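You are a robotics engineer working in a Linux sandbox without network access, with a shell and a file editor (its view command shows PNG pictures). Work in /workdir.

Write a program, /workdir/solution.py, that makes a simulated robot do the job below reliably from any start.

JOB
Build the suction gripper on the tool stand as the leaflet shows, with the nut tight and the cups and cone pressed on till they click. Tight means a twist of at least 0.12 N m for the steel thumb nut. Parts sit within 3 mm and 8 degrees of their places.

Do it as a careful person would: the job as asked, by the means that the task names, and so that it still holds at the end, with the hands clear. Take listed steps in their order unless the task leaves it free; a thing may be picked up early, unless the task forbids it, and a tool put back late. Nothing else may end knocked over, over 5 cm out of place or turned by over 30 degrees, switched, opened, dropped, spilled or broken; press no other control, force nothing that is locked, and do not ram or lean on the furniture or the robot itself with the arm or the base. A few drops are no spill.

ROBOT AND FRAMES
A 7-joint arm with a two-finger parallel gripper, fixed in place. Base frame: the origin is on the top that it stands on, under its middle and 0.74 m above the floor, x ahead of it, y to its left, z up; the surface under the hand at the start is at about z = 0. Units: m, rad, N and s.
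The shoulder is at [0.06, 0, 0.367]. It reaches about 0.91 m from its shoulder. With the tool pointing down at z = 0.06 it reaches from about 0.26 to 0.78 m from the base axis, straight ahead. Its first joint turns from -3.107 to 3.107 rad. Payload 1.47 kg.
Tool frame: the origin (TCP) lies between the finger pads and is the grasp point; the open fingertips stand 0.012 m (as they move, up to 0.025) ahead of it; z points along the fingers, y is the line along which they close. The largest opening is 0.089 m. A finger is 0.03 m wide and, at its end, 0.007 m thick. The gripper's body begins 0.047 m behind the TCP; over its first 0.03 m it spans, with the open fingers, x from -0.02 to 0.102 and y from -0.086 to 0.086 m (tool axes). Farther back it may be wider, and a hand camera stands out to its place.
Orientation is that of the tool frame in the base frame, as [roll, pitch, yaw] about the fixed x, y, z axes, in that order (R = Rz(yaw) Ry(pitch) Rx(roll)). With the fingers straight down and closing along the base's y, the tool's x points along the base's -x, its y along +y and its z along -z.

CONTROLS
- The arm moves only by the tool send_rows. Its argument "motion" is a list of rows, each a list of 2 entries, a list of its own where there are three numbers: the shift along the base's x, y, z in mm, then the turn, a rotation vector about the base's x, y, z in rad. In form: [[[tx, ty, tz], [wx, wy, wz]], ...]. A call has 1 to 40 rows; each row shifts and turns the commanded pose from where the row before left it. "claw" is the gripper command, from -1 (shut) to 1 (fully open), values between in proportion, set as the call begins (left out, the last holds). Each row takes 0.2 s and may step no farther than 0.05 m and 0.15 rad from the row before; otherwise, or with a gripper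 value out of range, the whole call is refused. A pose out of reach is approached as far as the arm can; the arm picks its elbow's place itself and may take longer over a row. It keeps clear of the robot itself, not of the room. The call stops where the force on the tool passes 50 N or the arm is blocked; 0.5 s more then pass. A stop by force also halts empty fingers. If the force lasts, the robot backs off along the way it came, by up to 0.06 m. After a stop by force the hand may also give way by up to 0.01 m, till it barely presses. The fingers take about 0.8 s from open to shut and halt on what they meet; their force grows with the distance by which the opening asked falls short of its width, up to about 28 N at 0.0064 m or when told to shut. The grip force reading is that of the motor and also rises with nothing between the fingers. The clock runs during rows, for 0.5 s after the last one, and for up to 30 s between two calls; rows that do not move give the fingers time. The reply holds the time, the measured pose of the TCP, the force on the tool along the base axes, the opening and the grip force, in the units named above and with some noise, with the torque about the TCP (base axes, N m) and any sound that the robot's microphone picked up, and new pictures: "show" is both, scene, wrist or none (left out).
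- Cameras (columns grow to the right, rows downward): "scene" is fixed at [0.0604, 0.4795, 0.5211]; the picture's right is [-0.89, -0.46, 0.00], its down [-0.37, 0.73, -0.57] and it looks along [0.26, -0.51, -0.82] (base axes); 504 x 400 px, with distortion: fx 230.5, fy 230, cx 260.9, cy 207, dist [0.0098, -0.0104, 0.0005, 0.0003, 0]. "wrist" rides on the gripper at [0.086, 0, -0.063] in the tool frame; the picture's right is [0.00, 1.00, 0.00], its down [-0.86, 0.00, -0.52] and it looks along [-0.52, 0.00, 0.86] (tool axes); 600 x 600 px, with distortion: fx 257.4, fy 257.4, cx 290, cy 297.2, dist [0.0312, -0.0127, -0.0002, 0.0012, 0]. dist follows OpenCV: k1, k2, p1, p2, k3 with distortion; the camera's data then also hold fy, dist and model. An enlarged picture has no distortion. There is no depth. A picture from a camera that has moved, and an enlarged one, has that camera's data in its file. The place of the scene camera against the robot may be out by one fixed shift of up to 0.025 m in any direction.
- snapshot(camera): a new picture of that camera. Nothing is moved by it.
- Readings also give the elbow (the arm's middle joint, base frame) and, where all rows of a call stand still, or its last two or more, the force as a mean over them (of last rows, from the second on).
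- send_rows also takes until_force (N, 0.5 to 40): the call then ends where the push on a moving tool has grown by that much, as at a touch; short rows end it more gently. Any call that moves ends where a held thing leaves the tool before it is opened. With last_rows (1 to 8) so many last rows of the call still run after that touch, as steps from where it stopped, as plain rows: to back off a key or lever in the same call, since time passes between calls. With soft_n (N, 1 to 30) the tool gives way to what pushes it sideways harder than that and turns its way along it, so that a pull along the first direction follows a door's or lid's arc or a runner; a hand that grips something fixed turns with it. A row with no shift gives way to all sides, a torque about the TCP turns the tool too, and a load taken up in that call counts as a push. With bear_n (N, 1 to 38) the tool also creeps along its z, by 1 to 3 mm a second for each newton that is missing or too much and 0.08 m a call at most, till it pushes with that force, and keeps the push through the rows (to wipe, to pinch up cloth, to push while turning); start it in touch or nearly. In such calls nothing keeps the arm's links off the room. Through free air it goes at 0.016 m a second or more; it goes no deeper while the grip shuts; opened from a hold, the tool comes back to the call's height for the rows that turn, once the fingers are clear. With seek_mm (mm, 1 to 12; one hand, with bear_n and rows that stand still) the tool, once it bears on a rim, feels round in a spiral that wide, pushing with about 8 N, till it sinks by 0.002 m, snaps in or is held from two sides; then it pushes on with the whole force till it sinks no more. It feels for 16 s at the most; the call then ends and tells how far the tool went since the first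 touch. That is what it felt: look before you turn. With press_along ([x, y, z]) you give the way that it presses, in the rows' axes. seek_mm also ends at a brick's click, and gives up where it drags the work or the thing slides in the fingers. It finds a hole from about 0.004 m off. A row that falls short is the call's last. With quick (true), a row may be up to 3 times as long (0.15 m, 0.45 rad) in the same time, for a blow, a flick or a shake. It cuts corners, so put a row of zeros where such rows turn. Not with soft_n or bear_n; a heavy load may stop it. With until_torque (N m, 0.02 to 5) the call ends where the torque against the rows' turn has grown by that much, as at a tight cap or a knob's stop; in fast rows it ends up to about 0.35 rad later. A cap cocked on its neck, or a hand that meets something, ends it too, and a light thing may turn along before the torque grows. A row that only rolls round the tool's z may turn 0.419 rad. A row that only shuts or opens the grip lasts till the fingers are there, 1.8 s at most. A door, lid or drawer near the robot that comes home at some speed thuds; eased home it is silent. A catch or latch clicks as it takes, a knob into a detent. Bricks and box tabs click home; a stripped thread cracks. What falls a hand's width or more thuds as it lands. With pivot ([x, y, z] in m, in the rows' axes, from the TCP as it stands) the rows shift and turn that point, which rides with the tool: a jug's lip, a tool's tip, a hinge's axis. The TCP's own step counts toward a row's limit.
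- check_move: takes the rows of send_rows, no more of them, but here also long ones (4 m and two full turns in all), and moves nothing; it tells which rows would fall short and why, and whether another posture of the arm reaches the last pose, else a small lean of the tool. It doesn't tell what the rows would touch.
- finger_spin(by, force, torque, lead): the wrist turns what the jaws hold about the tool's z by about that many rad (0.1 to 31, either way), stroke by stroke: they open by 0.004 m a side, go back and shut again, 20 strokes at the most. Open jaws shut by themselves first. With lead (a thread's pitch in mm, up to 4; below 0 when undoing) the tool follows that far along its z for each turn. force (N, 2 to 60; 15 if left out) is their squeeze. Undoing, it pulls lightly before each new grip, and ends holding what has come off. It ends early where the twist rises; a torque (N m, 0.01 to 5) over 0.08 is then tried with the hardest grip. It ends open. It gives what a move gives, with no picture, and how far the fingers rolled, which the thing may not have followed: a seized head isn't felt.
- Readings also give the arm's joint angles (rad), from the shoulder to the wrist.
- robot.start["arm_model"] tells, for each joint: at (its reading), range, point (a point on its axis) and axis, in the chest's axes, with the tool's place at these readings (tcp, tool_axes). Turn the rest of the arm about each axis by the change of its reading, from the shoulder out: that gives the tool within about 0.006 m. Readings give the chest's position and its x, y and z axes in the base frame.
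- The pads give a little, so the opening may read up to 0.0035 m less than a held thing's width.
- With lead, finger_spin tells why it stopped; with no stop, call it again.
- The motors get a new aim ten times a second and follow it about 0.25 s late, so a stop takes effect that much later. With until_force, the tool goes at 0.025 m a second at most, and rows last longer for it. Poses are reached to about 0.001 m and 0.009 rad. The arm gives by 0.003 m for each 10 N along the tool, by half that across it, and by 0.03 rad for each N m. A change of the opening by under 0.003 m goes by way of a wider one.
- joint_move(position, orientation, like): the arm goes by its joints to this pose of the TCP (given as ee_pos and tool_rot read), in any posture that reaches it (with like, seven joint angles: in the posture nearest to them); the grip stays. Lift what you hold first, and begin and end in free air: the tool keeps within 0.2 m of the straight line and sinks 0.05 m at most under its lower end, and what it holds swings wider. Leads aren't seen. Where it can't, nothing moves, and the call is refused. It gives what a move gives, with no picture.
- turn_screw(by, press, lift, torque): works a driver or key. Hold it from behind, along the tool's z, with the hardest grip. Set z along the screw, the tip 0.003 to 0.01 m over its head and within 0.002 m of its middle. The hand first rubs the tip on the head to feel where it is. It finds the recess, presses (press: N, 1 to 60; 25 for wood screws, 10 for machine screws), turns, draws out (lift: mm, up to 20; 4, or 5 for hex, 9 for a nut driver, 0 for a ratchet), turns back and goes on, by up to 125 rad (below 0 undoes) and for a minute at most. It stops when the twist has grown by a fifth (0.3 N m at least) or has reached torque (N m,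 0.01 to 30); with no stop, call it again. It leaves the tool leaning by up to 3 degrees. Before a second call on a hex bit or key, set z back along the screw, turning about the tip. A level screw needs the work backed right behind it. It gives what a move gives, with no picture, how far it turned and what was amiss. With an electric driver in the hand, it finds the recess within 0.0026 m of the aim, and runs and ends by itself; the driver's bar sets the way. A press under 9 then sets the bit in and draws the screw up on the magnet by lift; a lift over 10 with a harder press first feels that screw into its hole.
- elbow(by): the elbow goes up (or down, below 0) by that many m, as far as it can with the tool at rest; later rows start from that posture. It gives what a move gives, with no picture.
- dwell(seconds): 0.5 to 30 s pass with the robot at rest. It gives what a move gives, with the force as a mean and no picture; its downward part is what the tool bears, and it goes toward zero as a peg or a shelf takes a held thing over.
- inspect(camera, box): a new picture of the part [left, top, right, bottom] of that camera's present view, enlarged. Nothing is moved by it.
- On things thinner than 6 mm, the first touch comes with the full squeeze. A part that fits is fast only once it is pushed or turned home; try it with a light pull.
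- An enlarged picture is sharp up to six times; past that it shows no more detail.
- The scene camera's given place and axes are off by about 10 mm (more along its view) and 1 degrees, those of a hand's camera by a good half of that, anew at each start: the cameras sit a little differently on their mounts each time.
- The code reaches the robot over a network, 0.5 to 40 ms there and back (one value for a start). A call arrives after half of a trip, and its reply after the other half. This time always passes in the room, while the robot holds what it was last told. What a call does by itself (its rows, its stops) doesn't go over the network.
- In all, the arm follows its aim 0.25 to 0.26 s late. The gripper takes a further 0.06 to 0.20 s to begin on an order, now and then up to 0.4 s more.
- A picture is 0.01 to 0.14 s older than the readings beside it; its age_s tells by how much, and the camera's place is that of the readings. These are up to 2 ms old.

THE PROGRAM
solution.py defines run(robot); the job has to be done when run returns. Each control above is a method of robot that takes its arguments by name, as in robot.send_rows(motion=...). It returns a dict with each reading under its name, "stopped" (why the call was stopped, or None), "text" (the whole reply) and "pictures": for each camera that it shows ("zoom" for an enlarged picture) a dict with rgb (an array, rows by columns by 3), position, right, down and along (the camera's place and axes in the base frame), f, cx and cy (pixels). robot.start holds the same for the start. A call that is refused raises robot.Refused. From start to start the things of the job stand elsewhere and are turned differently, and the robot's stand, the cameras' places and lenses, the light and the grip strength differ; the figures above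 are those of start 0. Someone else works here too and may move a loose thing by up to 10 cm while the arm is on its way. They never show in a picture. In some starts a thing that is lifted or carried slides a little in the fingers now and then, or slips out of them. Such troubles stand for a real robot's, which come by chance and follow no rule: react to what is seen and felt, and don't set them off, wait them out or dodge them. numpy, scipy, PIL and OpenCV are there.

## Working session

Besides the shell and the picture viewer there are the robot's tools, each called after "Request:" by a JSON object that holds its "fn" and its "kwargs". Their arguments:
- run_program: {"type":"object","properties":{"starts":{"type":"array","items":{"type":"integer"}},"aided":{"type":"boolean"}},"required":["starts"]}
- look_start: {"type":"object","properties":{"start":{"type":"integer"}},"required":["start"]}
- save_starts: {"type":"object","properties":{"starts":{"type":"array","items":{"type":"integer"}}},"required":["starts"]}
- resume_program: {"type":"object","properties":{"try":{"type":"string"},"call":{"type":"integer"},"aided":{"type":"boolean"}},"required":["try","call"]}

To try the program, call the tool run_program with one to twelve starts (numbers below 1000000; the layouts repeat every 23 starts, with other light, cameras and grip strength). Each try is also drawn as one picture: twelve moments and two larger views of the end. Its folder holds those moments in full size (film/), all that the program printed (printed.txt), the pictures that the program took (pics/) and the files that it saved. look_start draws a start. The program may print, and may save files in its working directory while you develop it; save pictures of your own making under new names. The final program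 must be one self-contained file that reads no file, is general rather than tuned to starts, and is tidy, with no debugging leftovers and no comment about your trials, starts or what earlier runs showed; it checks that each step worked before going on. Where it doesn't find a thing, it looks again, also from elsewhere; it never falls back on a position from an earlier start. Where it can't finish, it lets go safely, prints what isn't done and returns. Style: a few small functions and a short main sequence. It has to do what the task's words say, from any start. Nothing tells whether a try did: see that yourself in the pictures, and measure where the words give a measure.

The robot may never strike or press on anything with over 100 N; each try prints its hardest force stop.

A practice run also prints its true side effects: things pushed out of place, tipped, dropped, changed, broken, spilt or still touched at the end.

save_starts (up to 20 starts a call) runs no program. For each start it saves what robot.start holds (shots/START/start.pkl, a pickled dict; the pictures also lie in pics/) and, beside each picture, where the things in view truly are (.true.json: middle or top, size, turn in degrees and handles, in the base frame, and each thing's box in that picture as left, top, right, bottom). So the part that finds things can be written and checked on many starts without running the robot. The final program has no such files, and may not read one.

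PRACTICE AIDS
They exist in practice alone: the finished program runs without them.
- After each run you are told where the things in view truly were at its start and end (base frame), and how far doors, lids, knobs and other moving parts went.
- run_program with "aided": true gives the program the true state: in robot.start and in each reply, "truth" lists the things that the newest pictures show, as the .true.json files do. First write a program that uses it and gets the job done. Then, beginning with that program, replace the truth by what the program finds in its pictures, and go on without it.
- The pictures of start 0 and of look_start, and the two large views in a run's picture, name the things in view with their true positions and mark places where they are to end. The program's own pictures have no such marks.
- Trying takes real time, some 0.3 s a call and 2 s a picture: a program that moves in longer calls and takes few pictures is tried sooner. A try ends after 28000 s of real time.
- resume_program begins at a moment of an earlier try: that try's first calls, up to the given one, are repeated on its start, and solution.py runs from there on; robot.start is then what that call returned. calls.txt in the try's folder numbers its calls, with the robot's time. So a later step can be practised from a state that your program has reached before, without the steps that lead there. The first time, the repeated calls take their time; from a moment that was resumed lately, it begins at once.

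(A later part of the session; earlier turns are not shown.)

```bash
cd /workdir; python3 -c "
import pickle,json,numpy as np,cv2,scipy,PIL
print(cv2.__version__,scipy.__version__,np.__version__)
from scipy.spatial.transform import Rotation as Ro
for s in range(40):
    d=pickle.load(open(f'shots/{s}/start.pkl','rb'))
    w=d['pictures']['wrist'];sc=d['pictures']['scene']
    R=Ro.from_euler('xyz',d['tool_rot']).as_matrix()
    print(s,d['ee_pos'],np.round(R.T@(w['position']-d['ee_pos']),3),np.round(R.T@w['along'],2),np.round(R.T@w['right'],2),w['f'],w['rgb'].shape,'| scene',sc['position'],sc['f'],sc['rgb'].shape, w.get('model'),sc.get('model'))
"
python3 - <<'E'
import json
for s in range(24):
    T={}
    for c in ('scene','wrist'):
        for t in json.load(open(f'/workdir/shots/{s}/pics/000_{c}.true.json'))['things']:
            T[(t['name'],tuple(t['centre']))]=t
    print('---',s,len(T))
    for k in sorted(T):
        t=T[k]
        print('  ',t['name'],t['centre'],t.get('yaw'),t.get('tilt'),t['foot_top_z'],{a:b for a,b in t.items() if a not in('name','centre','yaw','tilt','foot_top_z','box','size')} or '')
E
```

```text
4.12.0 1.16.1 2.3.5
0 [0.3181, 0.2398, 0.296] [ 0.086 -0.    -0.063] [-0.52 -0.    0.86] [0. 1. 0.] 257.4 (600, 600, 3) | scene [0.0604 0.4795 0.5211] 230.5 (400, 504, 3) radial radial
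1 [0.302, -0.4142, 0.3363] [ 0.086 -0.001 -0.064] [-0.52 -0.    0.86] [-0.  1.  0.] 257.4 (600, 600, 3) | scene [0.3798 0.6215 0.5344] 261.8 (400, 504, 3) radial radial
2 [0.1521, -0.3425, 0.3113] [ 0.086  0.    -0.064] [-0.52  0.    0.86] [ 0.  1. -0.] 257.4 (600, 600, 3) | scene [ 0.4006 -0.6231  0.5243] 235.7 (400, 504, 3) radial radial
3 [0.4625, -0.0207, 0.3056] [ 0.086  0.    -0.064] [-0.52  0.    0.86] [ 0.  1. -0.] 257.4 (600, 600, 3) | scene [0.2161 0.4722 0.5254] 245.6 (400, 504, 3) radial radial
4 [0.3093, -0.2264, 0.3485] [ 0.085  0.    -0.064] [-0.52 -0.    0.86] [0. 1. 0.] 257.4 (600, 600, 3) | scene [ 0.0642 -0.4891  0.6781] 262.9 (400, 504, 3) radial radial
5 [0.4253, 0.0606, 0.3157] [ 0.086  0.001 -0.064] [-0.52  0.    0.86] [ 0.  1. -0.] 257.4 (600, 600, 3) | scene [0.3973 0.6228 0.6848] 266.1 (400, 504, 3) radial radial
6 [0.2934, -0.2083, 0.3146] [ 0.087  0.    -0.064] [-0.52 -0.    0.86] [0. 1. 0.] 257.4 (600, 600, 3) | scene [ 0.2194 -0.6314  0.6785] 220.2 (400, 504, 3) radial radial
7 [0.425, -0.1837, 0.3497] [ 0.087  0.001 -0.063] [-0.52 -0.    0.85] [-0.  1.  0.] 257.4 (600, 600, 3) | scene [ 0.3862 -0.6361  0.679 ] 241.0 (400, 504, 3) radial radial
8 [0.3993, -0.234, 0.3527] [ 0.086  0.    -0.063] [-0.52  0.    0.86] [ 0.  1. -0.] 257.4 (600, 600, 3) | scene [0.2247 0.6243 0.6836] 215.4 (400, 504, 3) radial radial
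9 [0.4364, -0.2971, 0.2871] [ 0.086 -0.    -0.063] [-0.52  0.    0.85] [ 0.  1. -0.] 257.4 (600, 600, 3) | scene [ 0.2219 -0.6377  0.5159] 198.4 (400, 504, 3) radial radial
10 [0.2427, -0.3243, 0.323] [ 0.087  0.    -0.063] [-0.52  0.    0.86] [ 0.  1. -0.] 257.4 (600, 600, 3) | scene [0.4069 0.4652 0.5354] 275.5 (400, 504, 3) radial radial
11 [0.274, 0.3322, 0.3265] [ 0.086  0.001 -0.064] [-0.52 -0.    0.86] [0. 1. 0.] 257.4 (600, 600, 3) | scene [0.3952 0.4803 0.5195] 247.7 (400, 504, 3) radial radial
12 [0.1581, 0.4546, 0.2761] [ 0.086 -0.001 -0.063] [-0.52  0.    0.86] [0. 1. 0.] 257.4 (600, 600, 3) | scene [0.3943 0.6234 0.5257] 273.3 (400, 504, 3) radial radial
13 [0.4584, 0.0641, 0.2662] [ 0.087 -0.    -0.064] [-0.52  0.    0.86] [ 0.  1. -0.] 257.4 (600, 600, 3) | scene [0.0485 0.625  0.6827] 264.9 (400, 504, 3) radial radial
14 [0.448, -0.1769, 0.3338] [ 0.086  0.    -0.063] [-0.52 -0.    0.86] [-0.  1. -0.] 257.4 (600, 600, 3) | scene [ 0.2349 -0.632   0.5215] 198.4 (400, 504, 3) radial radial
15 [0.4661, 0.061, 0.313] [ 0.087  0.001 -0.063] [-0.52 -0.    0.86] [0. 1. 0.] 257.4 (600, 600, 3) | scene [ 0.3885 -0.632   0.6801] 241.2 (400, 504, 3) radial radial
16 [0.2055, 0.3814, 0.3576] [ 0.085 -0.    -0.063] [-0.52 -0.    0.86] [-0.  1. -0.] 257.4 (600, 600, 3) | scene [0.3909 0.4843 0.6782] 241.7 (400, 504, 3) radial radial
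17 [0.0488, -0.4992, 0.2929] [ 0.085 -0.    -0.063] [-0.52  0.    0.86] [-0.  1. -0.] 257.4 (600, 600, 3) | scene [0.4029 0.6196 0.6881] 241.5 (400, 504, 3) radial radial
18 [0.4248, -0.1766, 0.3392] [ 0.087  0.    -0.064] [-0.52 -0.    0.86] [-0.  1. -0.] 257.4 (600, 600, 3) | scene [0.2161 0.6169 0.5318] 267.9 (400, 504, 3) radial radial
19 [0.0942, -0.3466, 0.3156] [ 0.085 -0.    -0.064] [-0.52 -0.    0.86] [-0.  1.  0.] 257.4 (600, 600, 3) | scene [0.3767 0.4782 0.6897] 219.3 (400, 504, 3) radial radial
20 [0.4488, 0.1126, 0.2986] [ 0.087 -0.    -0.063] [-0.52  0.    0.86] [0. 1. 0.] 257.4 (600, 600, 3) | scene [0.0676 0.4939 0.5196] 198.4 (400, 504, 3) radial radial
21 [0.2821, -0.2748, 0.3618] [ 0.087 -0.    -0.063] [-0.52  0.    0.86] [-0.  1. -0.] 257.4 (600, 600, 3) | scene [ 0.3928 -0.5028  0.5147] 198.4 (400, 504, 3) radial radial
22 [-0.0236, -0.5332, 0.346] [ 0.087  0.    -0.064] [-0.52  0.    0.86] [0. 1. 0.] 257.4 (600, 600, 3) | scene [ 0.2114 -0.5026  0.6749] 202.3 (400, 504, 3) radial radial
23 [0.1626, 0.4458, 0.3155] [ 0.087 -0.    -0.063] [-0.52  0.    0.86] [-0.  1. -0.] 257.4 (600, 600, 3) | scene [0.3948 0.622  0.5258] 244.4 (400, 504, 3) radial radial
24 [0.4572, -0.0733, 0.3515] [ 0.086 -0.001 -0.064] [-0.52  0.    0.86] [-0.  1. -0.] 257.4 (600, 600, 3) | scene [0.2145 0.6132 0.539 ] 249.5 (400, 504, 3) radial radial
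25 [0.4484, -0.1156, 0.3458] [ 0.086  0.    -0.064] [-0.52  0.    0.86] [-0.  1. -0.] 257.4 (600, 600, 3) | scene [ 0.2358 -0.6373  0.6794] 220.3 (400, 504, 3) radial radial
26 [0.3829, -0.292, 0.3546] [ 0.086  0.    -0.063] [-0.52 -0.    0.86] [-0.  1.  0.] 257.4 (600, 600, 3) | scene [0.2204 0.47   0.5275] 220.0 (400, 504, 3) radial radial
27 [0.397, -0.3295, 0.2938] [ 0.087  0.    -0.064] [-0.52  0.    0.86] [ 0.  1. -0.] 257.4 (600, 600, 3) | scene [ 0.0581 -0.4916  0.6756] 224.4 (400, 504, 3) radial radial
28 [0.4483, 0.1153, 0.2846] [ 0.085  0.    -0.064] [-0.52 -0.    0.86] [-0.  1.  0.] 257.4 (600, 600, 3) | scene [0.0663 0.6197 0.5335] 221.4 (400, 504, 3) radial radial
29 [0.0072, -0.4451, 0.3027] [ 0.086 -0.    -0.063] [-0.52 -0.    0.86] [0. 1. 0.] 257.4 (600, 600, 3) | scene [ 0.3919 -0.6354  0.6776] 225.4 (400, 504, 3) radial radial
30 [0.3702, -0.2781, 0.3274] [ 0.085  0.001 -0.063] [-0.52 -0.    0.86] [-0.  1.  0.] 257.4 (600, 600, 3) | scene [ 0.2255 -0.6342  0.6776] 249.4 (400, 504, 3) radial radial
31 [0.4395, 0.1399, 0.3419] [ 0.086  0.001 -0.064] [-0.52  0.    0.86] [ 0.  1. -0.] 257.4 (600, 600, 3) | scene [ 0.4174 -0.4775  0.6857] 215.2 (400, 504, 3) radial radial
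32 [0.3206, -0.2246, 0.2997] [ 0.087  0.001 -0.064] [-0.52 -0.    0.86] [-0.  1.  0.] 257.4 (600, 600, 3) | scene [ 0.0595 -0.4907  0.6762] 236.9 (400, 504, 3) radial radial
33 [0.46, -0.0514, 0.3078] [ 0.085 -0.    -0.064] [-0.52 -0.    0.86] [-0.  1.  0.] 257.4 (600, 600, 3) | scene [ 0.0521 -0.6288  0.6801] 227.0 (400, 504, 3) radial radial
34 [0.0331, 0.5057, 0.3469] [ 0.086  0.    -0.064] [-0.52  0.    0.86] [ 0.  1. -0.] 257.4 (600, 600, 3) | scene [0.2048 0.6274 0.5246] 198.4 (400, 504, 3) radial radial
35 [0.1593, 0.3461, 0.3231] [ 0.087 -0.001 -0.064] [-0.52  0.    0.86] [ 0.  1. -0.] 257.4 (600, 600, 3) | scene [0.3883 0.6261 0.6852] 216.5 (400, 504, 3) radial radial
36 [0.4605, -0.0471, 0.2807] [ 0.085 -0.    -0.064] [-0.52  0.    0.86] [ 0.  1. -0.] 257.4 (600, 600, 3) | scene [0.216  0.4727 0.5249] 223.3 (400, 504, 3) radial radial
37 [0.0157, -0.3873, 0.3352] [ 0.085 -0.    -0.064] [-0.52  0.    0.86] [ 0.  1. -0.] 257.4 (600, 600, 3) | scene [ 0.2209 -0.637   0.6762] 261.7 (400, 504, 3) radial radial
38 [0.3802, -0.3681, 0.306] [ 0.085  0.001 -0.061] [-0.52 -0.    0.86] [-0.  1.  0.] 257.4 (600, 600, 3) | scene [ 0.0659 -0.4928  0.5179] 198.4 (400, 504, 3) radial radial
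39 [0.461, -0.0368, 0.2787] [ 0.086 -0.001 -0.063] [-0.52 -0.    0.86] [-0.  1. -0.] 257.4 (600, 600, 3) | scene [0.0727 0.4849 0.5247] 236.7 (400, 504, 3) radial radial
--- 0 16
   air bridge [-0.056, 0.371, 0.014] 88.0 0 [0.0, 0.027] 
   air bridge [0.23, 0.418, 0.014] -163.0 0 [0.0, 0.027] 
   air bridge [0.261, 0.35, 0.014] 152.0 0 [0.0, 0.027] 
   air bridge [0.32, 0.375, 0.014] -152.0 0 [0.0, 0.027] 
   centring cone [0.654, 0.402, 0.014] 76.0 0 [0.0, 0.027] 
   filter sleeve [-0.057, 0.228, 0.013] 163.0 0 [0.0, 0.026] 
   filter sleeve [0.033, 0.426, 0.013] -150.0 0 [0.0, 0.026] 
   filter sleeve [0.082, 0.311, 0.013] -78.0 0 [0.0, 0.026] 
   filter sleeve [0.434, 0.088, 0.013] 82.0 0 [0.0, 0.026] 
   gripper cross [0.561, 0.177, 0.025] -84.0 0 [0.0, 0.05] 
   steel thumb nut [0.489, 0.42, 0.007] 135.0 0 [0.0, 0.014] 
   suction cup [0.319, 0.124, 0.015] 22.0 0 [0.0, 0.029] 
   suction cup [0.397, 0.27, 0.025] 177.0 0 [0.01, 0.039] 
   suction cup [0.405, 0.196, 0.025] -153.0 0 [0.01, 0.039] 
   vacuum manifold [0.667, 0.335, 0.007] -11.0 0 [0.0, 0.013] 
   wrist adapter [0.475, 0.331, 0.036] 120.0 0 [0.0, 0.071] 
--- 1 16
   air bridge [0.301, 0.137, 0.014] 159.0 0 [0.0, 0.027] 
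   air bridge [0.327, -0.183, 0.014] 132.0 0 [0.0, 0.027] 
   air bridge [0.427, -0.09, 0.014] 119.0 0 [0.0, 0.027] 
   air bridge [0.437, -0.168, 0.014] 158.0 0 [0.0, 0.027] 
   centring cone [0.403, -0.689, 0.014] -105.0 0 [0.0, 0.027] 
   filter sleeve [0.117, -0.34, 0.013] -24.0 0 [0.0, 0.026] 
   filter sleeve [0.22, -0.18, 0.008] -173.0 90 [-0.003, 0.019] 
   filter sleeve [0.358, -0.136, 0.013] 133.0 0 [0.0, 0.026] 
   filter sleeve [0.366, -0.23, 0.013] 151.0 0 [0.0, 0.026] 
   gripper cross [0.198, -0.534, 0.025] 47.0 0 [0.0, 0.05] 
   steel thumb nut [0.382, -0.581, 0.007] -56.0 0 [0.0, 0.014] 
   suction cup [0.204, 0.078, 0.025] 40.0 0 [0.01, 0.039] 
   suction cup [0.206, -0.156, 0.015] -87.0 0 [0.0, 0.029] 
   suction cup [0.368, 0.147, 0.015] -119.0 0 [0.0, 0.029] 
   vacuum manifold [0.421, -0.472, 0.007] 67.0 0 [0.0, 0.013] 
   wrist adapter [0.382, -0.302, 0.036] 163.0 0 [0.0, 0.071] 
--- 2 16
   air bridge [0.341, -0.309, 0.014] 136.0 0 [0.0, 0.027] 
   air bridge [0.38, 0.069, 0.014] 35.0 0 [0.0, 0.027] 
   air bridge [0.395, -0.2, 0.014] 178.0 0 [0.0, 0.027] 
   air bridge [0.416, -0.247, 0.014] 1.0 0 [0.0, 0.027] 
   centring cone [0.302, -0.429, 0.014] -135.0 0 [0.0, 0.027] 
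   filter sleeve [0.305, -0.201, 0.013] -164.0 0 [0.0, 0.026] 
   filter sleeve [0.339, 0.118, 0.013] -61.0 0 [0.0, 0.026] 
   filter sleeve [0.341, -0.217, 0.013] -92.0 0 [0.0, 0.026] 
   filter sleeve [0.447, -0.085, 0.013] 101.0 0 [0.0, 0.026] 
   gripper cross [0.298, -0.668, 0.025] -132.0 0 [0.0, 0.05] 
   steel thumb nut [0.392, -0.476, 0.007] 36.0 0 [0.0, 0.014] 
   suction cup [0.102, -0.444, 0.015] -48.0 0 [0.0, 0.029] 
   suction cup [0.153, -0.319, 0.015] 112.0 0 [0.0, 0.029] 
   suction cup [0.25, 0.108, 0.015] -44.0 0 [0.0, 0.029] 
   vacuum manifold [0.378, -0.372, 0.007] 91.0 0 [0.0, 0.013] 
   wrist adapter [0.208, -0.48, 0.036] 163.0 0 [0.0, 0.071] 
--- 3 16
   air bridge [0.308, 0.322, 0.014] 74.0 0 [0.0, 0.027] 
   air bridge [0.404, 0.242, 0.014] -43.0 0 [0.0, 0.027] 
   air bridge [0.448, -0.006, 0.014] 162.0 0 [0.0, 0.027] 
   air bridge [0.52, 0.04, 0.014] 30.0 0 [0.0, 0.027] 
   centring cone [0.635, -0.29, 0.014] -137.0 0 [0.0, 0.027] 
   filter sleeve [0.178, 0.329, 0.013] 52.0 0 [0.0, 0.026] 
   filter sleeve [0.197, 0.219, 0.013] 102.0 0 [0.0, 0.026] 
   filter sleeve [0.338, 0.295, 0.013] -43.0 0 [0.0, 0.026] 
   filter sleeve [0.367, 0.094, 0.013] 45.0 0 [0.0, 0.026] 
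   gripper cross [0.408, -0.214, 0.025] 36.0 0 [0.0, 0.05] 
   steel thumb nut [0.567, 0.011, 0.007] 8.0 0 [0.0, 0.014] 
   suction cup [0.081, 0.335, 0.015] -154.0 0 [0.0, 0.029] 
   suction cup [0.25, 0.014, 0.015] 118.0 0 [0.0, 0.029] 
   suction cup [0.468, 0.11, 0.015] 57.0 0 [0.0, 0.029] 
   vacuum manifold [0.675, -0.093, 0.007] -79.0 0 [0.0, 0.013] 
   wrist adapter [0.573, -0.138, 0.036] 162.0 0 [0.0, 0.071] 
--- 4 16
   air bridge [0.301, -0.09, 0.014] 51.0 0 [0.0, 0.027] 
   air bridge [0.357, 0.095, 0.014] 87.0 0 [0.0, 0.027] 
   air bridge [0.362, -0.104, 0.02] 130.0 0 [0.006, 0.033] 
   air bridge [0.376, -0.293, 0.014] -89.0 0 [0.0, 0.027] 
   centring cone [0.363, -0.722, 0.014] -99.0 0 [0.0, 0.027] 
   filter sleeve [0.143, -0.214, 0.013] -129.0 0 [0.0, 0.026] 
   filter sleeve [0.3, -0.006, 0.013] -17.0 0 [0.0, 0.026] 
   filter sleeve [0.31, 0.065, 0.013] 171.0 0 [0.0, 0.026] 
   filter sleeve [0.351, -0.356, 0.013] 70.0 0 [0.0, 0.026] 
   gripper cross [0.166, -0.411, 0.025] -128.0 0 [0.0, 0.05] 
   steel thumb nut [0.3, -0.569, 0.007] 14.0 0 [0.0, 0.014] 
   suction cup [0.243, -0.211, 0.025] -139.0 0 [0.01, 0.039] 
   suction cup [0.352, 0.161, 0.015] -180.0 0 [0.0, 0.029] 
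   suction cup [0.434, -0.044, 0.015] 55.0 0 [0.0, 0.029] 
   vacuum manifold [0.412, -0.208, 0.007] 80.0 0 [0.0, 0.013] 
   wrist adapter [0.337, -0.419, 0.036] -172.0 0 [0.0, 0.071] 
--- 5 16
   air bridge [0.065, 0.269, 0.014] 69.0 0 [0.0, 0.027] 
   air bridge [0.213, 0.201, 0.014] 139.0 0 [0.0, 0.027] 
   air bridge [0.419, 0.207, 0.014] -72.0 0 [0.0, 0.027] 
   air bridge [0.437, 0.117, 0.014] 130.0 0 [0.0, 0.027] 
   centring cone [0.734, -0.277, 0.014] 24.0 0 [0.0, 0.027] 
   filter sleeve [0.21, -0.027, 0.013] -145.0 0 [0.0, 0.026] 
   filter sleeve [0.29, 0.356, 0.013] -76.0 0 [0.0, 0.026] 
   filter sleeve [0.3, -0.185, 0.013] 124.0 0 [0.0, 0.026] 
   filter sleeve [0.325, 0.107, 0.013] 162.0 0 [0.0, 0.026] 
   gripper cross [0.562, -0.256, 0.025] -36.0 0 [0.0, 0.05] 
   steel thumb nut [0.701, -0.319, 0.007] -77.0 0 [0.0, 0.014] 
   suction cup [0.271, -0.08, 0.015] -149.0 180 [0.0, 0.029] 
   suction cup [0.307, -0.119, 0.015] -91.0 0 [0.0, 0.029] 
   suction cup [0.408, -0.085, 0.015] -32.0 0 [0.0, 0.029] 
   vacuum manifold [0.402, -0.201, 0.007] 125.0 0 [0.0, 0.013] 
   wrist adapter [0.482, -0.102, 0.036] 114.0 0 [0.0, 0.071] 
--- 6 16
   air bridge [0.248, -0.134, 0.014] -118.0 0 [0.0, 0.027] 
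   air bridge [0.269, -0.328, 0.014] 0.0 0 [0.0, 0.027] 
   air bridge [0.275, -0.478, 0.014] -180.0 0 [0.0, 0.027] 
   air bridge [0.393, -0.261, 0.014] -56.0 0 [0.0, 0.027] 
   centring cone [0.391, -0.724, 0.014] -68.0 0 [0.0, 0.027] 
   filter sleeve [0.182, -0.258, 0.013] -128.0 0 [0.0, 0.026] 
   filter sleeve [0.198, -0.54, 0.013] -41.0 0 [0.0, 0.026] 
   filter sleeve [0.261, -0.28, 0.013] -28.0 0 [0.0, 0.026] 
   filter sleeve [0.278, -0.44, 0.013] 165.0 0 [0.0, 0.026] 
   gripper cross [0.17, -0.747, 0.025] -175.0 0 [0.0, 0.05] 
   steel thumb nut [0.394, -0.67, 0.007] 51.0 0 [0.0, 0.014] 
   suction cup [0.243, -0.233, 0.015] -137.0 0 [0.0, 0.029] 
   suction cup [0.32, -0.372, 0.015] 64.0 0 [0.0, 0.029] 
   suction cup [0.394, -0.046, 0.015] 63.0 0 [0.0, 0.029] 
   vacuum manifold [0.264, -0.558, 0.007] -141.0 0 [0.0, 0.013] 
   wrist adapter [0.364, -0.455, 0.036] -61.0 0 [0.0, 0.071] 
--- 7 16
   air bridge [0.287, -0.055, 0.014] -40.0 0 [0.0, 0.027] 
   air bridge [0.296, -0.141, 0.014] -115.0 0 [0.0, 0.027] 
   air bridge [0.365, -0.225, 0.014] -167.0 0 [0.0, 0.027] 
   air bridge [0.452, -0.258, 0.014] -74.0 0 [0.0, 0.027] 
   centring cone [0.353, -0.757, 0.014] -93.0 0 [0.0, 0.027] 
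   filter sleeve [0.113, -0.388, 0.013] -110.0 0 [0.0, 0.026] 
   filter sleeve [0.184, -0.182, 0.023] -39.0 0 [0.01, 0.036] 
   filter sleeve [0.276, -0.248, 0.013] -77.0 0 [0.0, 0.026] 
   filter sleeve [0.326, -0.266, 0.013] -52.0 0 [0.0, 0.026] 
   gripper cross [0.175, -0.541, 0.025] 23.0 0 [0.0, 0.05] 
   steel thumb nut [0.355, -0.703, 0.007] 88.0 0 [0.0, 0.014] 
   suction cup [0.09, -0.31, 0.015] 34.0 0 [0.0, 0.029] 
   suction cup [0.337, 0.046, 0.015] 22.0 0 [0.0, 0.029] 
   suction cup [0.361, -0.313, 0.015] -108.0 0 [0.0, 0.029] 
   vacuum manifold [0.349, -0.59, 0.007] -92.0 0 [0.0, 0.013] 
   wrist adapter [0.389, -0.43, 0.036] 169.0 0 [0.0, 0.071] 
--- 8 16
   air bridge [0.206, 0.154, 0.014] -175.0 0 [0.0, 0.027] 
   air bridge [0.252, -0.167, 0.014] -141.0 0 [0.0, 0.027] 
   air bridge [0.442, 0.02, 0.014] -45.0 0 [0.0, 0.027] 
   air bridge [0.531, -0.055, 0.014] 93.0 0 [0.0, 0.027] 
   centring cone [0.444, -0.315, 0.014] -34.0 0 [0.0, 0.027] 
   filter sleeve [0.239, 0.24, 0.013] -53.0 0 [0.0, 0.026] 
< truncated lines 185-189 >
....184, 0.007] -164.0 0 [0.0, 0.014] 
   suction cup [0.161, 0.22, 0.015] 109.0 0 [0.0, 0.029] 
   suction cup [0.388, -0.202, 0.015] -113.0 0 [0.0, 0.029] 
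   suction cup [0.415, -0.118, 0.025] -84.0 0 [0.01, 0.039] 
   vacuum manifold [0.628, -0.144, 0.007] 12.0 0 [0.0, 0.013] 
   wrist adapter [0.338, -0.237, 0.036] 132.0 0 [0.0, 0.071] 
--- 9 16
   air bridge [0.153, -0.334, 0.014] 117.0 0 [0.0, 0.027] 
   air bridge [0.307, -0.169, 0.014] -121.0 0 [0.0, 0.027] 
   air bridge [0.349, -0.047, 0.016] 98.0 10 [-0.001, 0.033] 
   air bridge [0.394, -0.025, 0.014] 103.0 0 [0.0, 0.027] 
   centring cone [0.346, -0.415, 0.014] -18.0 0 [0.0, 0.027] 
   filter sleeve [0.198, 0.029, 0.013] -142.0 0 [0.0, 0.026] 
   filter sleeve [0.358, -0.365, 0.013] -96.0 0 [0.0, 0.026] 
   filter sleeve [0.406, -0.317, 0.013] -78.0 0 [0.0, 0.026] 
   filter sleeve [0.436, -0.11, 0.013] -35.0 0 [0.0, 0.026] 
   gripper cross [0.231, -0.658, 0.025] 33.0 0 [0.0, 0.05] 
   steel thumb nut [0.391, -0.562, 0.007] 149.0 0 [0.0, 0.014] 
   suction cup [0.177, -0.056, 0.025] 96.0 0 [0.01, 0.039] 
   suction cup [0.208, -0.124, 0.025] -147.0 0 [0.01, 0.039] 
   suction cup [0.267, -0.292, 0.015] 43.0 0 [0.0, 0.029] 
   vacuum manifold [0.427, -0.407, 0.007] 167.0 0 [0.0, 0.013] 
   wrist adapter [0.428, -0.739, 0.036] -114.0 0 [0.0, 0.071] 
--- 10 16
   air bridge [0.196, 0.037, 0.014] 139.0 0 [0.0, 0.027] 
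   air bridge [0.278, -0.312, 0.014] -72.0 0 [0.0, 0.027] 
   air bridge [0.306, -0.102, 0.014] -108.0 0 [0.0, 0.027] 
   air bridge [0.414, -0.492, 0.014] 143.0 0 [0.0, 0.027] 
   centring cone [0.349, -0.531, 0.014] 125.0 0 [0.0, 0.027] 
   filter sleeve [0.077, -0.418, 0.013] 162.0 0 [0.0, 0.026] 
   filter sleeve [0.159, -0.395, 0.013] -8.0 0 [0.0, 0.026] 
   filter sleeve [0.176, -0.273, 0.013] -91.0 0 [0.0, 0.026] 
   filter sleeve [0.416, -0.14, 0.013] 156.0 0 [0.0, 0.026] 
   gripper cross [0.175, -0.569, 0.025] -150.0 0 [0.0, 0.05] 
   steel thumb nut [0.269, -0.777, 0.007] -162.0 0 [0.0, 0.014] 
   suction cup [0.289, -0.218, 0.015] 113.0 0 [0.0, 0.029] 
   suction cup [0.439, -0.043, 0.015] -48.0 0 [0.0, 0.029] 
   suction cup [0.461, -0.16, 0.015] 157.0 0 [0.0, 0.029] 
   vacuum manifold [0.36, -0.618, 0.007] 95.0 0 [0.0, 0.013] 
   wrist adapter [0.41, -0.313, 0.036] -138.0 0 [0.0, 0.071] 
--- 11 16
   air bridge [-0.104, 0.361, 0.014] 127.0 0 [0.0, 0.027] 
   air bridge [0.001, 0.452, 0.014] 120.0 0 [0.0, 0.027] 
   air bridge [0.057, 0.446, 0.014] 13.0 0 [0.0, 0.027] 
   air bridge [0.146, 0.13, 0.014] -117.0 0 [0.0, 0.027] 
   centring cone [0.76, 0.34, 0.014] -165.0 0 [0.0, 0.027] 
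   filter sleeve [-0.174, 0.23, 0.013] 7.0 0 [0.0, 0.026] 
   filter sleeve [-0.12, 0.3, 0.013] -144.0 0 [0.0, 0.026] 
   filter sleeve [0.144, 0.321, 0.013] -36.0 0 [0.0, 0.026] 
   filter sleeve [0.203, 0.325, 0.013] -55.0 0 [0.0, 0.026] 
   gripper cross [0.476, 0.219, 0.025] 160.0 0 [0.0, 0.05] 
   steel thumb nut [0.554, 0.383, 0.007] 51.0 0 [0.0, 0.014] 
   suction cup [0.176, 0.401, 0.015] -111.0 0 [0.0, 0.029] 
   suction cup [0.236, 0.226, 0.025] 12.0 2 [0.01, 0.04] 
   suction cup [0.24, 0.422, 0.015] 40.0 0 [0.0, 0.029] 
   vacuum manifold [0.712, 0.443, 0.007] 92.0 0 [0.0, 0.013] 
   wrist adapter [0.455, 0.423, 0.036] -161.0 0 [0.0, 0.071] 
--- 12 16
   air bridge [0.065, 0.305, 0.014] -168.0 0 [0.0, 0.027] 
   air bridge [0.102, 0.43, 0.014] -52.0 0 [0.0, 0.027] 
   air bridge [0.243, 0.327, 0.014] 176.0 0 [0.0, 0.027] 
   air bridge [0.41, 0.393, 0.014] -88.0 0 [0.0, 0.027] 
   centring cone [0.45, 0.375, 0.014] -30.0 0 [0.0, 0.027] 
   filter sleeve [-0.053, 0.405, 0.013] 116.0 0 [0.0, 0.026] 
   filter sleeve [0.338, 0.261, 0.023] 58.0 0 [0.01, 0.036] 
   filter sleeve [0.378, 0.376, 0.013] -166.0 0 [0.0, 0.026] 
   filter sleeve [0.415, 0.202, 0.023] 16.0 0 [0.01, 0.036] 
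   gripper cross [0.63, 0.303, 0.025] -84.0 0 [0.0, 0.05] 
   steel thumb nut [0.639, 0.436, 0.007] 124.0 0 [0.0, 0.014] 
   suction cup [-0.003, 0.414, 0.015] 33.0 0 [0.0, 0.029] 
   suction cup [0.343, 0.129, 0.015] 109.0 0 [0.0, 0.029] 
   suction cup [0.473, 0.25, 0.015] -106.0 0 [0.0, 0.029] 
   vacuum manifold [0.811, 0.235, 0.007] 21.0 0 [0.0, 0.013] 
   wrist adapter [0.318, 0.397, 0.036] 65.0 0 [0.0, 0.071] 
--- 13 16
   air bridge [0.186, 0.346, 0.014] -163.0 0 [0.0, 0.027] 
   air bridge [0.252, -0.006, 0.014] 118.0 0 [0.0, 0.027] 
   air bridge [0.321, 0.294, 0.014] -152.0 0 [0.0, 0.027] 
   air bridge [0.387, 0.11, 0.014] 11.0 0 [0.0, 0.027] 
   centring cone [0.703, -0.117, 0.014] -171.0 0 [0.0, 0.027] 
   filter sleeve [-0.006, 0.269, 0.013] -87.0 0 [0.0, 0.026] 
   filter sleeve [0.079, 0.327, 0.013] -173.0 0 [0.0, 0.026] 
   filter sleeve [0.262, 0.056, 0.013] -142.0 0 [0.0, 0.026] 
   filter sleeve [0.433, -0.085, 0.013] -169.0 0 [0.0, 0.026] 
   gripper cross [0.61, -0.296, 0.025] 69.0 0 [0.0, 0.05] 
   steel thumb nut [0.587, -0.101, 0.007] -172.0 0 [0.0, 0.014] 
   suction cup [0.178, 0.111, 0.025] 11.0 0 [0.01, 0.039] 
   suction cup [0.305, -0.101, 0.015] 108.0 0 [0.0, 0.029] 
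   suction cup [0.307, 0.101, 0.015] 95.0 0 [0.0, 0.029] 
   vacuum manifold [0.616, -0.015, 0.007] -143.0 0 [0.0, 0.013] 
   wrist adapter [0.53, 0.027, 0.036] -81.0 0 [0.0, 0.071] 
--- 14 16
   air bridge [0.304, -0.214, 0.014] 94.0 0 [0.0, 0.027] 
   air bridge [0.407, -0.31, 0.014] -12.0 0 [0.0, 0.027] 
   air bridge [0.44, -0.419, 0.014] 12.0 0 [0.0, 0.027] 
   air bridge [0.448, -0.179, 0.014] -29.0 0 [0.0, 0.027] 
   centring cone [0.37, -0.736, 0.014] 4.0 0 [0.0, 0.027] 
   filter sleeve [0.24, -0.534, 0.013] -42.0 0 [0.0, 0.026] 
   filter sleeve [0.299, -0.011, 0.013] -166.0 0 [0.0, 0.026] 
   filter sleeve [0.354, -0.303, 0.013] -59.0 0 [0.0, 0.026] 
   filter sleeve [0.417, -0.116, 0.013] 95.0 0 [0.0, 0.026] 
   gripper cross [0.187, -0.704, 0.025] -74.0 0 [0.0, 0.05] 
   steel thumb nut [0.442, -0.683, 0.007] 153.0 0 [0.0, 0.014] 
   suction cup [0.131, -0.314, 0.015] -166.0 0 [0.0, 0.029] 
   suction cup [0.163, -0.014, 0.015] 155.0 0 [0.0, 0.029] 
   suction cup [0.343, -0.011, 0.015] 157.0 0 [0.0, 0.029] 
   vacuum manifold [0.119, -0.471, 0.007] 128.0 0 [0.0, 0.013] 
   wrist adapter [0.352, -0.606, 0.036] 78.0 0 [0.0, 0.071] 
--- 15 16
   air bridge [0.271, 0.157, 0.014] -38.0 0 [0.0, 0.027] 
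   air bridge [0.291, -0.164, 0.014] -133.0 0 [0.0, 0.027] 
   air bridge [0.428, -0.019, 0.014] -14.0 0 [0.0, 0.027] 
   air bridge [0.439, 0.16, 0.014] 21.0 0 [0.0, 0.027] 
   centring cone [0.313, -0.367, 0.014] -118.0 0 [0.0, 0.027] 
   filter sleeve [0.235, -0.4, 0.013] -36.0 0 [0.0, 0.026] 
   filter sleeve [0.243, -0.166, 0.013] -141.0 0 [0.0, 0.026] 
   filter sleeve [0.308, 0.08, 0.013] 80.0 0 [0.0, 0.026] 
   filter sleeve [0.416, -0.193, 0.013] 18.0 0 [0.0, 0.026] 
   gripper cross [0.238, -0.612, 0.025] -83.0 0 [0.0, 0.05] 
   steel thumb nut [0.358, -0.394, 0.007] -26.0 0 [0.0, 0.014] 
   suction cup [0.274, -0.241, 0.025] 137.0 0 [0.01, 0.039] 
   suction cup [0.332, -0.322, 0.015] 156.0 0 [0.0, 0.029] 
   suction cup [0.347, -0.243, 0.015] 80.0 0 [0.0, 0.029] 
   vacuum manifold [0.142, -0.18, 0.007] -147.0 0 [0.0, 0.013] 
   wrist adapter [0.441, -0.326, 0.036] -81.0 0 [0.0, 0.071] 
--- 16 16
   air bridge [0.137, 0.326, 0.014] -101.0 0 [0.0, 0.027] 
   air bridge [0.279, -0.144, 0.014] -20.0 0 [0.0, 0.027] 
   air bridge [0.282, 0.136, 0.014] 161.0 0 [0.0, 0.027] 
   air bridge [0.326, 0.294, 0.014] -77.0 0 [0.0, 0.027] 
   centring cone [0.595, -0.031, 0.014] 170.0 0 [0.0, 0.027] 
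   filter sleeve [0.033, 0.304, 0.013] -47.0 0 [0.0, 0.026] 
   filter sleeve [0.137, 0.387, 0.013] -31.0 0 [0.0, 0.026] 
   filter sleeve [0.255, -0.016, 0.013] 3.0 0 [0.0, 0.026] 
   filter sleeve [0.26, 0.359, 0.013] 114.0 0 [0.0, 0.026] 
   gripper cross [0.479, -0.23, 0.025] 26.0 0 [0.0, 0.05] 
   steel thumb nut [0.736, -0.114, 0.007] -71.0 0 [0.0, 0.014] 
   suction cup [0.271, 0.046, 0.015] -53.0 0 [0.0, 0.029] 
   suction cup [0.363, -0.115, 0.015] -27.0 0 [0.0, 0.029] 
   suction cup [0.457, 0.121, 0.015] -37.0 0 [0.0, 0.029] 
   vacuum manifold [0.496, 0.05, 0.007] 112.0 0 [0.0, 0.013] 
   wrist adapter [0.389, 0.161, 0.036] 165.0 0 [0.0, 0.071] 
--- 17 16
   air bridge [0.234, -0.22, 0.014] -12.0 0 [0.0, 0.027] 
   air bridge [0.354, 0.045, 0.014] -25.0 180 [0.0, 0.027] 
   air bridge [0.402, -0.218, 0.014] -8.0 0 [0.0, 0.027] 
   air bridge [0.453, -0.304, 0.014] -81.0 0 [0.0, 0.027] 
   centring cone [0.283, -0.46, 0.014] -91.0 0 [0.0, 0.027] 
   filter sleeve [0.117, -0.177, 0.013] -103.0 0 [0.0, 0.026] 
   filter sleeve [0.351, -0.211, 0.013] -21.0 0 [0.0, 0.026] 
   filter sleeve [0.361, -0.271, 0.013] 26.0 0 [0.0, 0.026] 
   filter sleeve [0.427, 0.02, 0.013] 179.0 0 [0.0, 0.026] 
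   gripper cross [0.189, -0.618, 0.025] 93.0 0 [0.0, 0.05] 
   steel thumb nut [0.373, -0.36, 0.007] 41.0 0 [0.0, 0.014] 
   suction cup [0.159, -0.312, 0.015] 122.0 0 [0.0, 0.029] 
   suction cup [0.287, -0.288, 0.025] -111.0 0 [0.01, 0.039] 
   suction cup [0.42, -0.079, 0.015] -1.0 0 [0.0, 0.029] 
   vacuum manifold [0.38, -0.466, 0.007] 68.0 0 [0.0, 0.013] 
   wrist adapter [0.083, -0.327, 0.036] -179.0 0 [0.0, 0.071] 
--- 18 16
   air bridge [0.255, 0.316, 0.014] 9.0 0 [0.0, 0.027] 
   air bridge [0.287, -0.133, 0.014] 40.0 0 [0.0, 0.027] 
   air bridge [0.373, 0.058, 0.014] 171.0 0 [0.0, 0.027] 
   air bridge [0.475, 0.12, 0.014] 131.0 0 [0.0, 0.027] 
   centring cone [0.625, -0.311, 0.014] 87.0 0 [0.0, 0.027] 
   filter sleeve [0.219, 0.235, 0.013] -5.0 0 [0.0, 0.026] 
   filter sleeve [0.321, 0.305, 0.013] -52.0 0 [0.0, 0.026] 
   filter sleeve [0.347, -0.035, 0.013] -104.0 0 [0.0, 0.026] 
   filter sleeve [0.53, 0.058, 0.013] 161.0 0 [0.0, 0.026] 
   gripper cross [0.524, -0.197, 0.025] -28.0 0 [0.0, 0.05] 
   steel thumb nut [0.471, 0.013, 0.007] -147.0 0 [0.0, 0.014] 
   suction cup [0.242, -0.069, 0.015] 42.0 0 [0.0, 0.029] 
   suction cup [0.308, -0.059, 0.015] -142.0 0 [0.0, 0.029] 
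   suction cup [0.431, 0.079, 0.015] -86.0 0 [0.0, 0.029] 
   vacuum manifold [0.643, -0.065, 0.007] -141.0 0 [0.0, 0.013] 
   wrist adapter [0.742, -0.213, 0.036] 94.0 0 [0.0, 0.071] 
--- 19 16
   air bridge [0.151, -0.266, 0.014] -65.0 0 [0.0, 0.027] 
   air bridge [0.325, -0.27, 0.014] -98.0 0 [0.0, 0.027] 
   air bridge [0.375, 0.097, 0.014] -62.0 0 [0.0, 0.027] 
   air bridge [0.447, -0.014, 0.014] 3.0 0 [0.0, 0.027] 
   centring cone [0.4, -0.65, 0.014] -111.0 0 [0.0, 0.027] 
   filter sleeve [0.111, -0.213, 0.013] -101.0 0 [0.0, 0.026] 
   filter sleeve [0.388, 0.048, 0.013] -122.0 0 [0.0, 0.026] 
   filter sleeve [0.415, -0.34, 0.013] 41.0 0 [0.0, 0.026] 
   filter sleeve [0.441, 0.034, 0.013] -24.0 0 [0.0, 0.026] 
   gripper cross [0.243, -0.542, 0.025] 170.0 0 [0.0, 0.05] 
   steel thumb nut [0.194, -0.403, 0.007] -147.0 0 [0.0, 0.014] 
   suction cup [0.106, -0.371, 0.015] 2.0 0 [0.0, 0.029] 
   suction cup [0.253, -0.19, 0.015] 22.0 0 [0.0, 0.029] 
   suction cup [0.446, -0.144, 0.015] -44.0 0 [0.0, 0.029] 
   vacuum manifold [0.41, -0.515, 0.007] -148.0 0 [0.0, 0.013] 
   wrist adapter [0.409, -0.218, 0.036] 89.0 0 [0.0, 0.071] 
--- 20 16
   air bridge [-0.05, 0.29, 0.014] -41.0 0 [0.0, 0.027] 
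   air bridge [0.106, 0.462, 0.014] -84.0 0 [0.0, 0.027] 
   air bridge [0.272, 0.176, 0.014] 110.0 0 [0.0, 0.027] 
   air bridge [0.443, 0.432, 0.014] -39.0 0 [0.0, 0.027] 
   centring cone [0.648, 0.449, 0.014] -17.0 0 [0.0, 0.027] 
   filter sleeve [0.09, 0.293, 0.013] 8.0 0 [0.0, 0.026] 
   filter sleeve [0.313, 0.195, 0.023] 9.0 0 [0.01, 0.036] 
   filter sleeve [0.375, 0.14, 0.013] 45.0 0 [0.0, 0.026] 
   filter sleeve [0.391, 0.194, 0.023] -37.0 0 [0.01, 0.036] 
   gripper cross [0.634, 0.276, 0.025] 167.0 0 [0.0, 0.05] 
   steel thumb nut [0.579, 0.432, 0.007] -131.0 0 [0.0, 0.014] 
   suction cup [0.14, 0.295, 0.015] 129.0 0 [0.0, 0.029] 
   suction cup [0.273, 0.324, 0.015] 168.0 0 [0.0, 0.029] 
   suction cup [0.3, 0.029, 0.015] -98.0 0 [0.0, 0.029] 
   vacuum manifold [0.317, 0.398, 0.007] 21.0 0 [0.0, 0.013] 
   wrist adapter [0.468, 0.317, 0.036] -105.0 0 [0.0, 0.071] 
--- 21 16
   air bridge [0.295, -0.144, 0.014] 121.0 0 [0.0, 0.027] 
   air bridge [0.425, 0.029, 0.014] -46.0 0 [0.0, 0.027] 
   air bridge [0.44, -0.131, 0.014] 154.0 0 [0.0, 0.027] 
   air bridge [0.467, -0.07, 0.014] -99.0 0 [0.0, 0.027] 
   centring cone [0.444, -0.685, 0.014] 91.0 0 [0.0, 0.027] 
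   filter sleeve [0.092, -0.206, 0.013] -16.0 0 [0.0, 0.026] 
   filter sleeve [0.307, -0.047, 0.013] -80.0 0 [0.0, 0.026] 
   filter sleeve [0.329, -0.344, 0.013] 119.0 0 [0.0, 0.026] 
   filter sleeve [0.404, 0.101, 0.013] -101.0 0 [0.0, 0.026] 
   gripper cross [0.173, -0.469, 0.025] 69.0 0 [0.0, 0.05] 
   steel thumb nut [0.327, -0.503, 0.007] 103.0 0 [0.0, 0.014] 
   suction cup [0.339, -0.286, 0.015] 139.0 0 [0.0, 0.029] 
   suction cup [0.383, -0.204, 0.015] -58.0 0 [0.0, 0.029] 
   suction cup [0.415, 0.158, 0.015] 22.0 0 [0.0, 0.029] 
   vacuum manifold [0.416, -0.546, 0.007] -172.0 0 [0.0, 0.013] 
   wrist adapter [0.417, -0.277, 0.036] 137.0 0 [0.0, 0.071] 
--- 22 16
   air bridge [0.147, -0.465, 0.014] 103.0 0 [0.0, 0.027] 
   air bridge [0.32, -0.273, 0.014] -36.0 0 [0.0, 0.027] 
   air bridge [0.353, -0.369, 0.014] 122.0 0 [0.0, 0.027] 
   air bridge [0.389, -0.28, 0.014] 102.0 0 [0.0, 0.027] 
   centring cone [0.36, -0.535, 0.014] 7.0 0 [0.0, 0.027] 
   filter sleeve [0.282, -0.08, 0.013] 106.0 0 [0.0, 0.026] 
   filter sleeve [0.3, -0.228, 0.013] 75.0 0 [0.0, 0.026] 
   filter sleeve [0.341, 0.043, 0.013] 84.0 0 [0.0, 0.026] 
   filter sleeve [0.375, 0.094, 0.013] 166.0 0 [0.0, 0.026] 
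   gripper cross [0.222, -0.598, 0.025] 176.0 0 [0.0, 0.05] 
   steel thumb nut [0.423, -0.543, 0.007] 28.0 0 [0.0, 0.014] 
   suction cup [0.132, -0.361, 0.015] -118.0 0 [0.0, 0.029] 
   suction cup [0.285, -0.402, 0.025] 115.0 0 [0.01, 0.039] 
   suction cup [0.431, -0.048, 0.015] -70.0 0 [0.0, 0.029] 
   vacuum manifold [0.413, -0.465, 0.007] -25.0 0 [0.0, 0.013] 
   wrist adapter [0.36, -0.777, 0.036] -75.0 0 [0.0, 0.071] 
--- 23 16
   air bridge [-0.056, 0.371, 0.014] 88.0 0 [0.0, 0.027] 
   air bridge [0.23, 0.418, 0.014] -163.0 0 [0.0, 0.027] 
   air bridge [0.261, 0.35, 0.014] 152.0 0 [0.0, 0.027] 
   air bridge [0.32, 0.375, 0.014] -152.0 0 [0.0, 0.027] 
   centring cone [0.654, 0.402, 0.014] 76.0 0 [0.0, 0.027] 
   filter sleeve [-0.057, 0.228, 0.013] 163.0 0 [0.0, 0.026] 
   filter sleeve [0.033, 0.426, 0.013] -150.0 0 [0.0, 0.026] 
   filter sleeve [0.082, 0.311, 0.013] -78.0 0 [0.0, 0.026] 
   filter sleeve [0.434, 0.088, 0.013] 82.0 0 [0.0, 0.026] 
   gripper cross [0.561, 0.177, 0.025] -84.0 0 [0.0, 0.05] 
   steel thumb nut [0.489, 0.42, 0.007] 135.0 0 [0.0, 0.014] 
   suction cup [0.319, 0.124, 0.015] 22.0 0 [0.0, 0.029] 
   suction cup [0.397, 0.27, 0.025] 177.0 0 [0.01, 0.039] 
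   suction cup [0.405, 0.196, 0.025] -153.0 0 [0.01, 0.039] 
   vacuum manifold [0.667, 0.335, 0.007] -11.0 0 [0.0, 0.013] 
   wrist adapter [0.475, 0.331, 0.036] 120.0 0 [0.0, 0.071] 
```

```bash
cd /workdir; mkdir -p view; cat > mont.py <<'E'
import sys,cv2,numpy as np
def mont(files,cols,w,out,labels=None):
    ims=[]
    for i,f in enumerate(files):
        im=cv2.imread(f) if isinstance(f,str) else f
        h=int(im.shape[0]*w/im.shape[1]); im=cv2.resize(im,(w,h),interpolation=cv2.INTER_AREA if w<im.shape[1] else cv2.INTER_CUBIC)
        if labels: cv2.putText(im,str(labels[i]),(4,16),0,0.55,(0,0,255),2)
        ims.append(im)
    H=max(i.shape[0] for i in ims)
    ims=[np.pad(i,((0,H-i.shape[0]),(0,0),(0,0))) for i in ims]
    while len(ims)%cols: ims.append(np.zeros_like(ims[0]))
    cv2.imwrite(out,np.vstack([np.hstack(ims[i:i+cols]) for i in range(0,len(ims),cols)]))
if __name__=='__main__':
    fs=sys.argv[4:]
    mont(fs,int(sys.argv[2]),int(sys.argv[3]),sys.argv[1],[f.split('/')[-1][:-4] for f in fs])
E
python3 -c "
from mont import *
mont([f'shots/{s}/pics/000_scene.png' for s in range(12)],4,450,'view/a.png',list(range(12)))
mont([f'shots/{s}/pics/000_wrist.png' for s in range(12)],4,450,'view/b.png',list(range(12)))
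"
```

```text
(no output)
```

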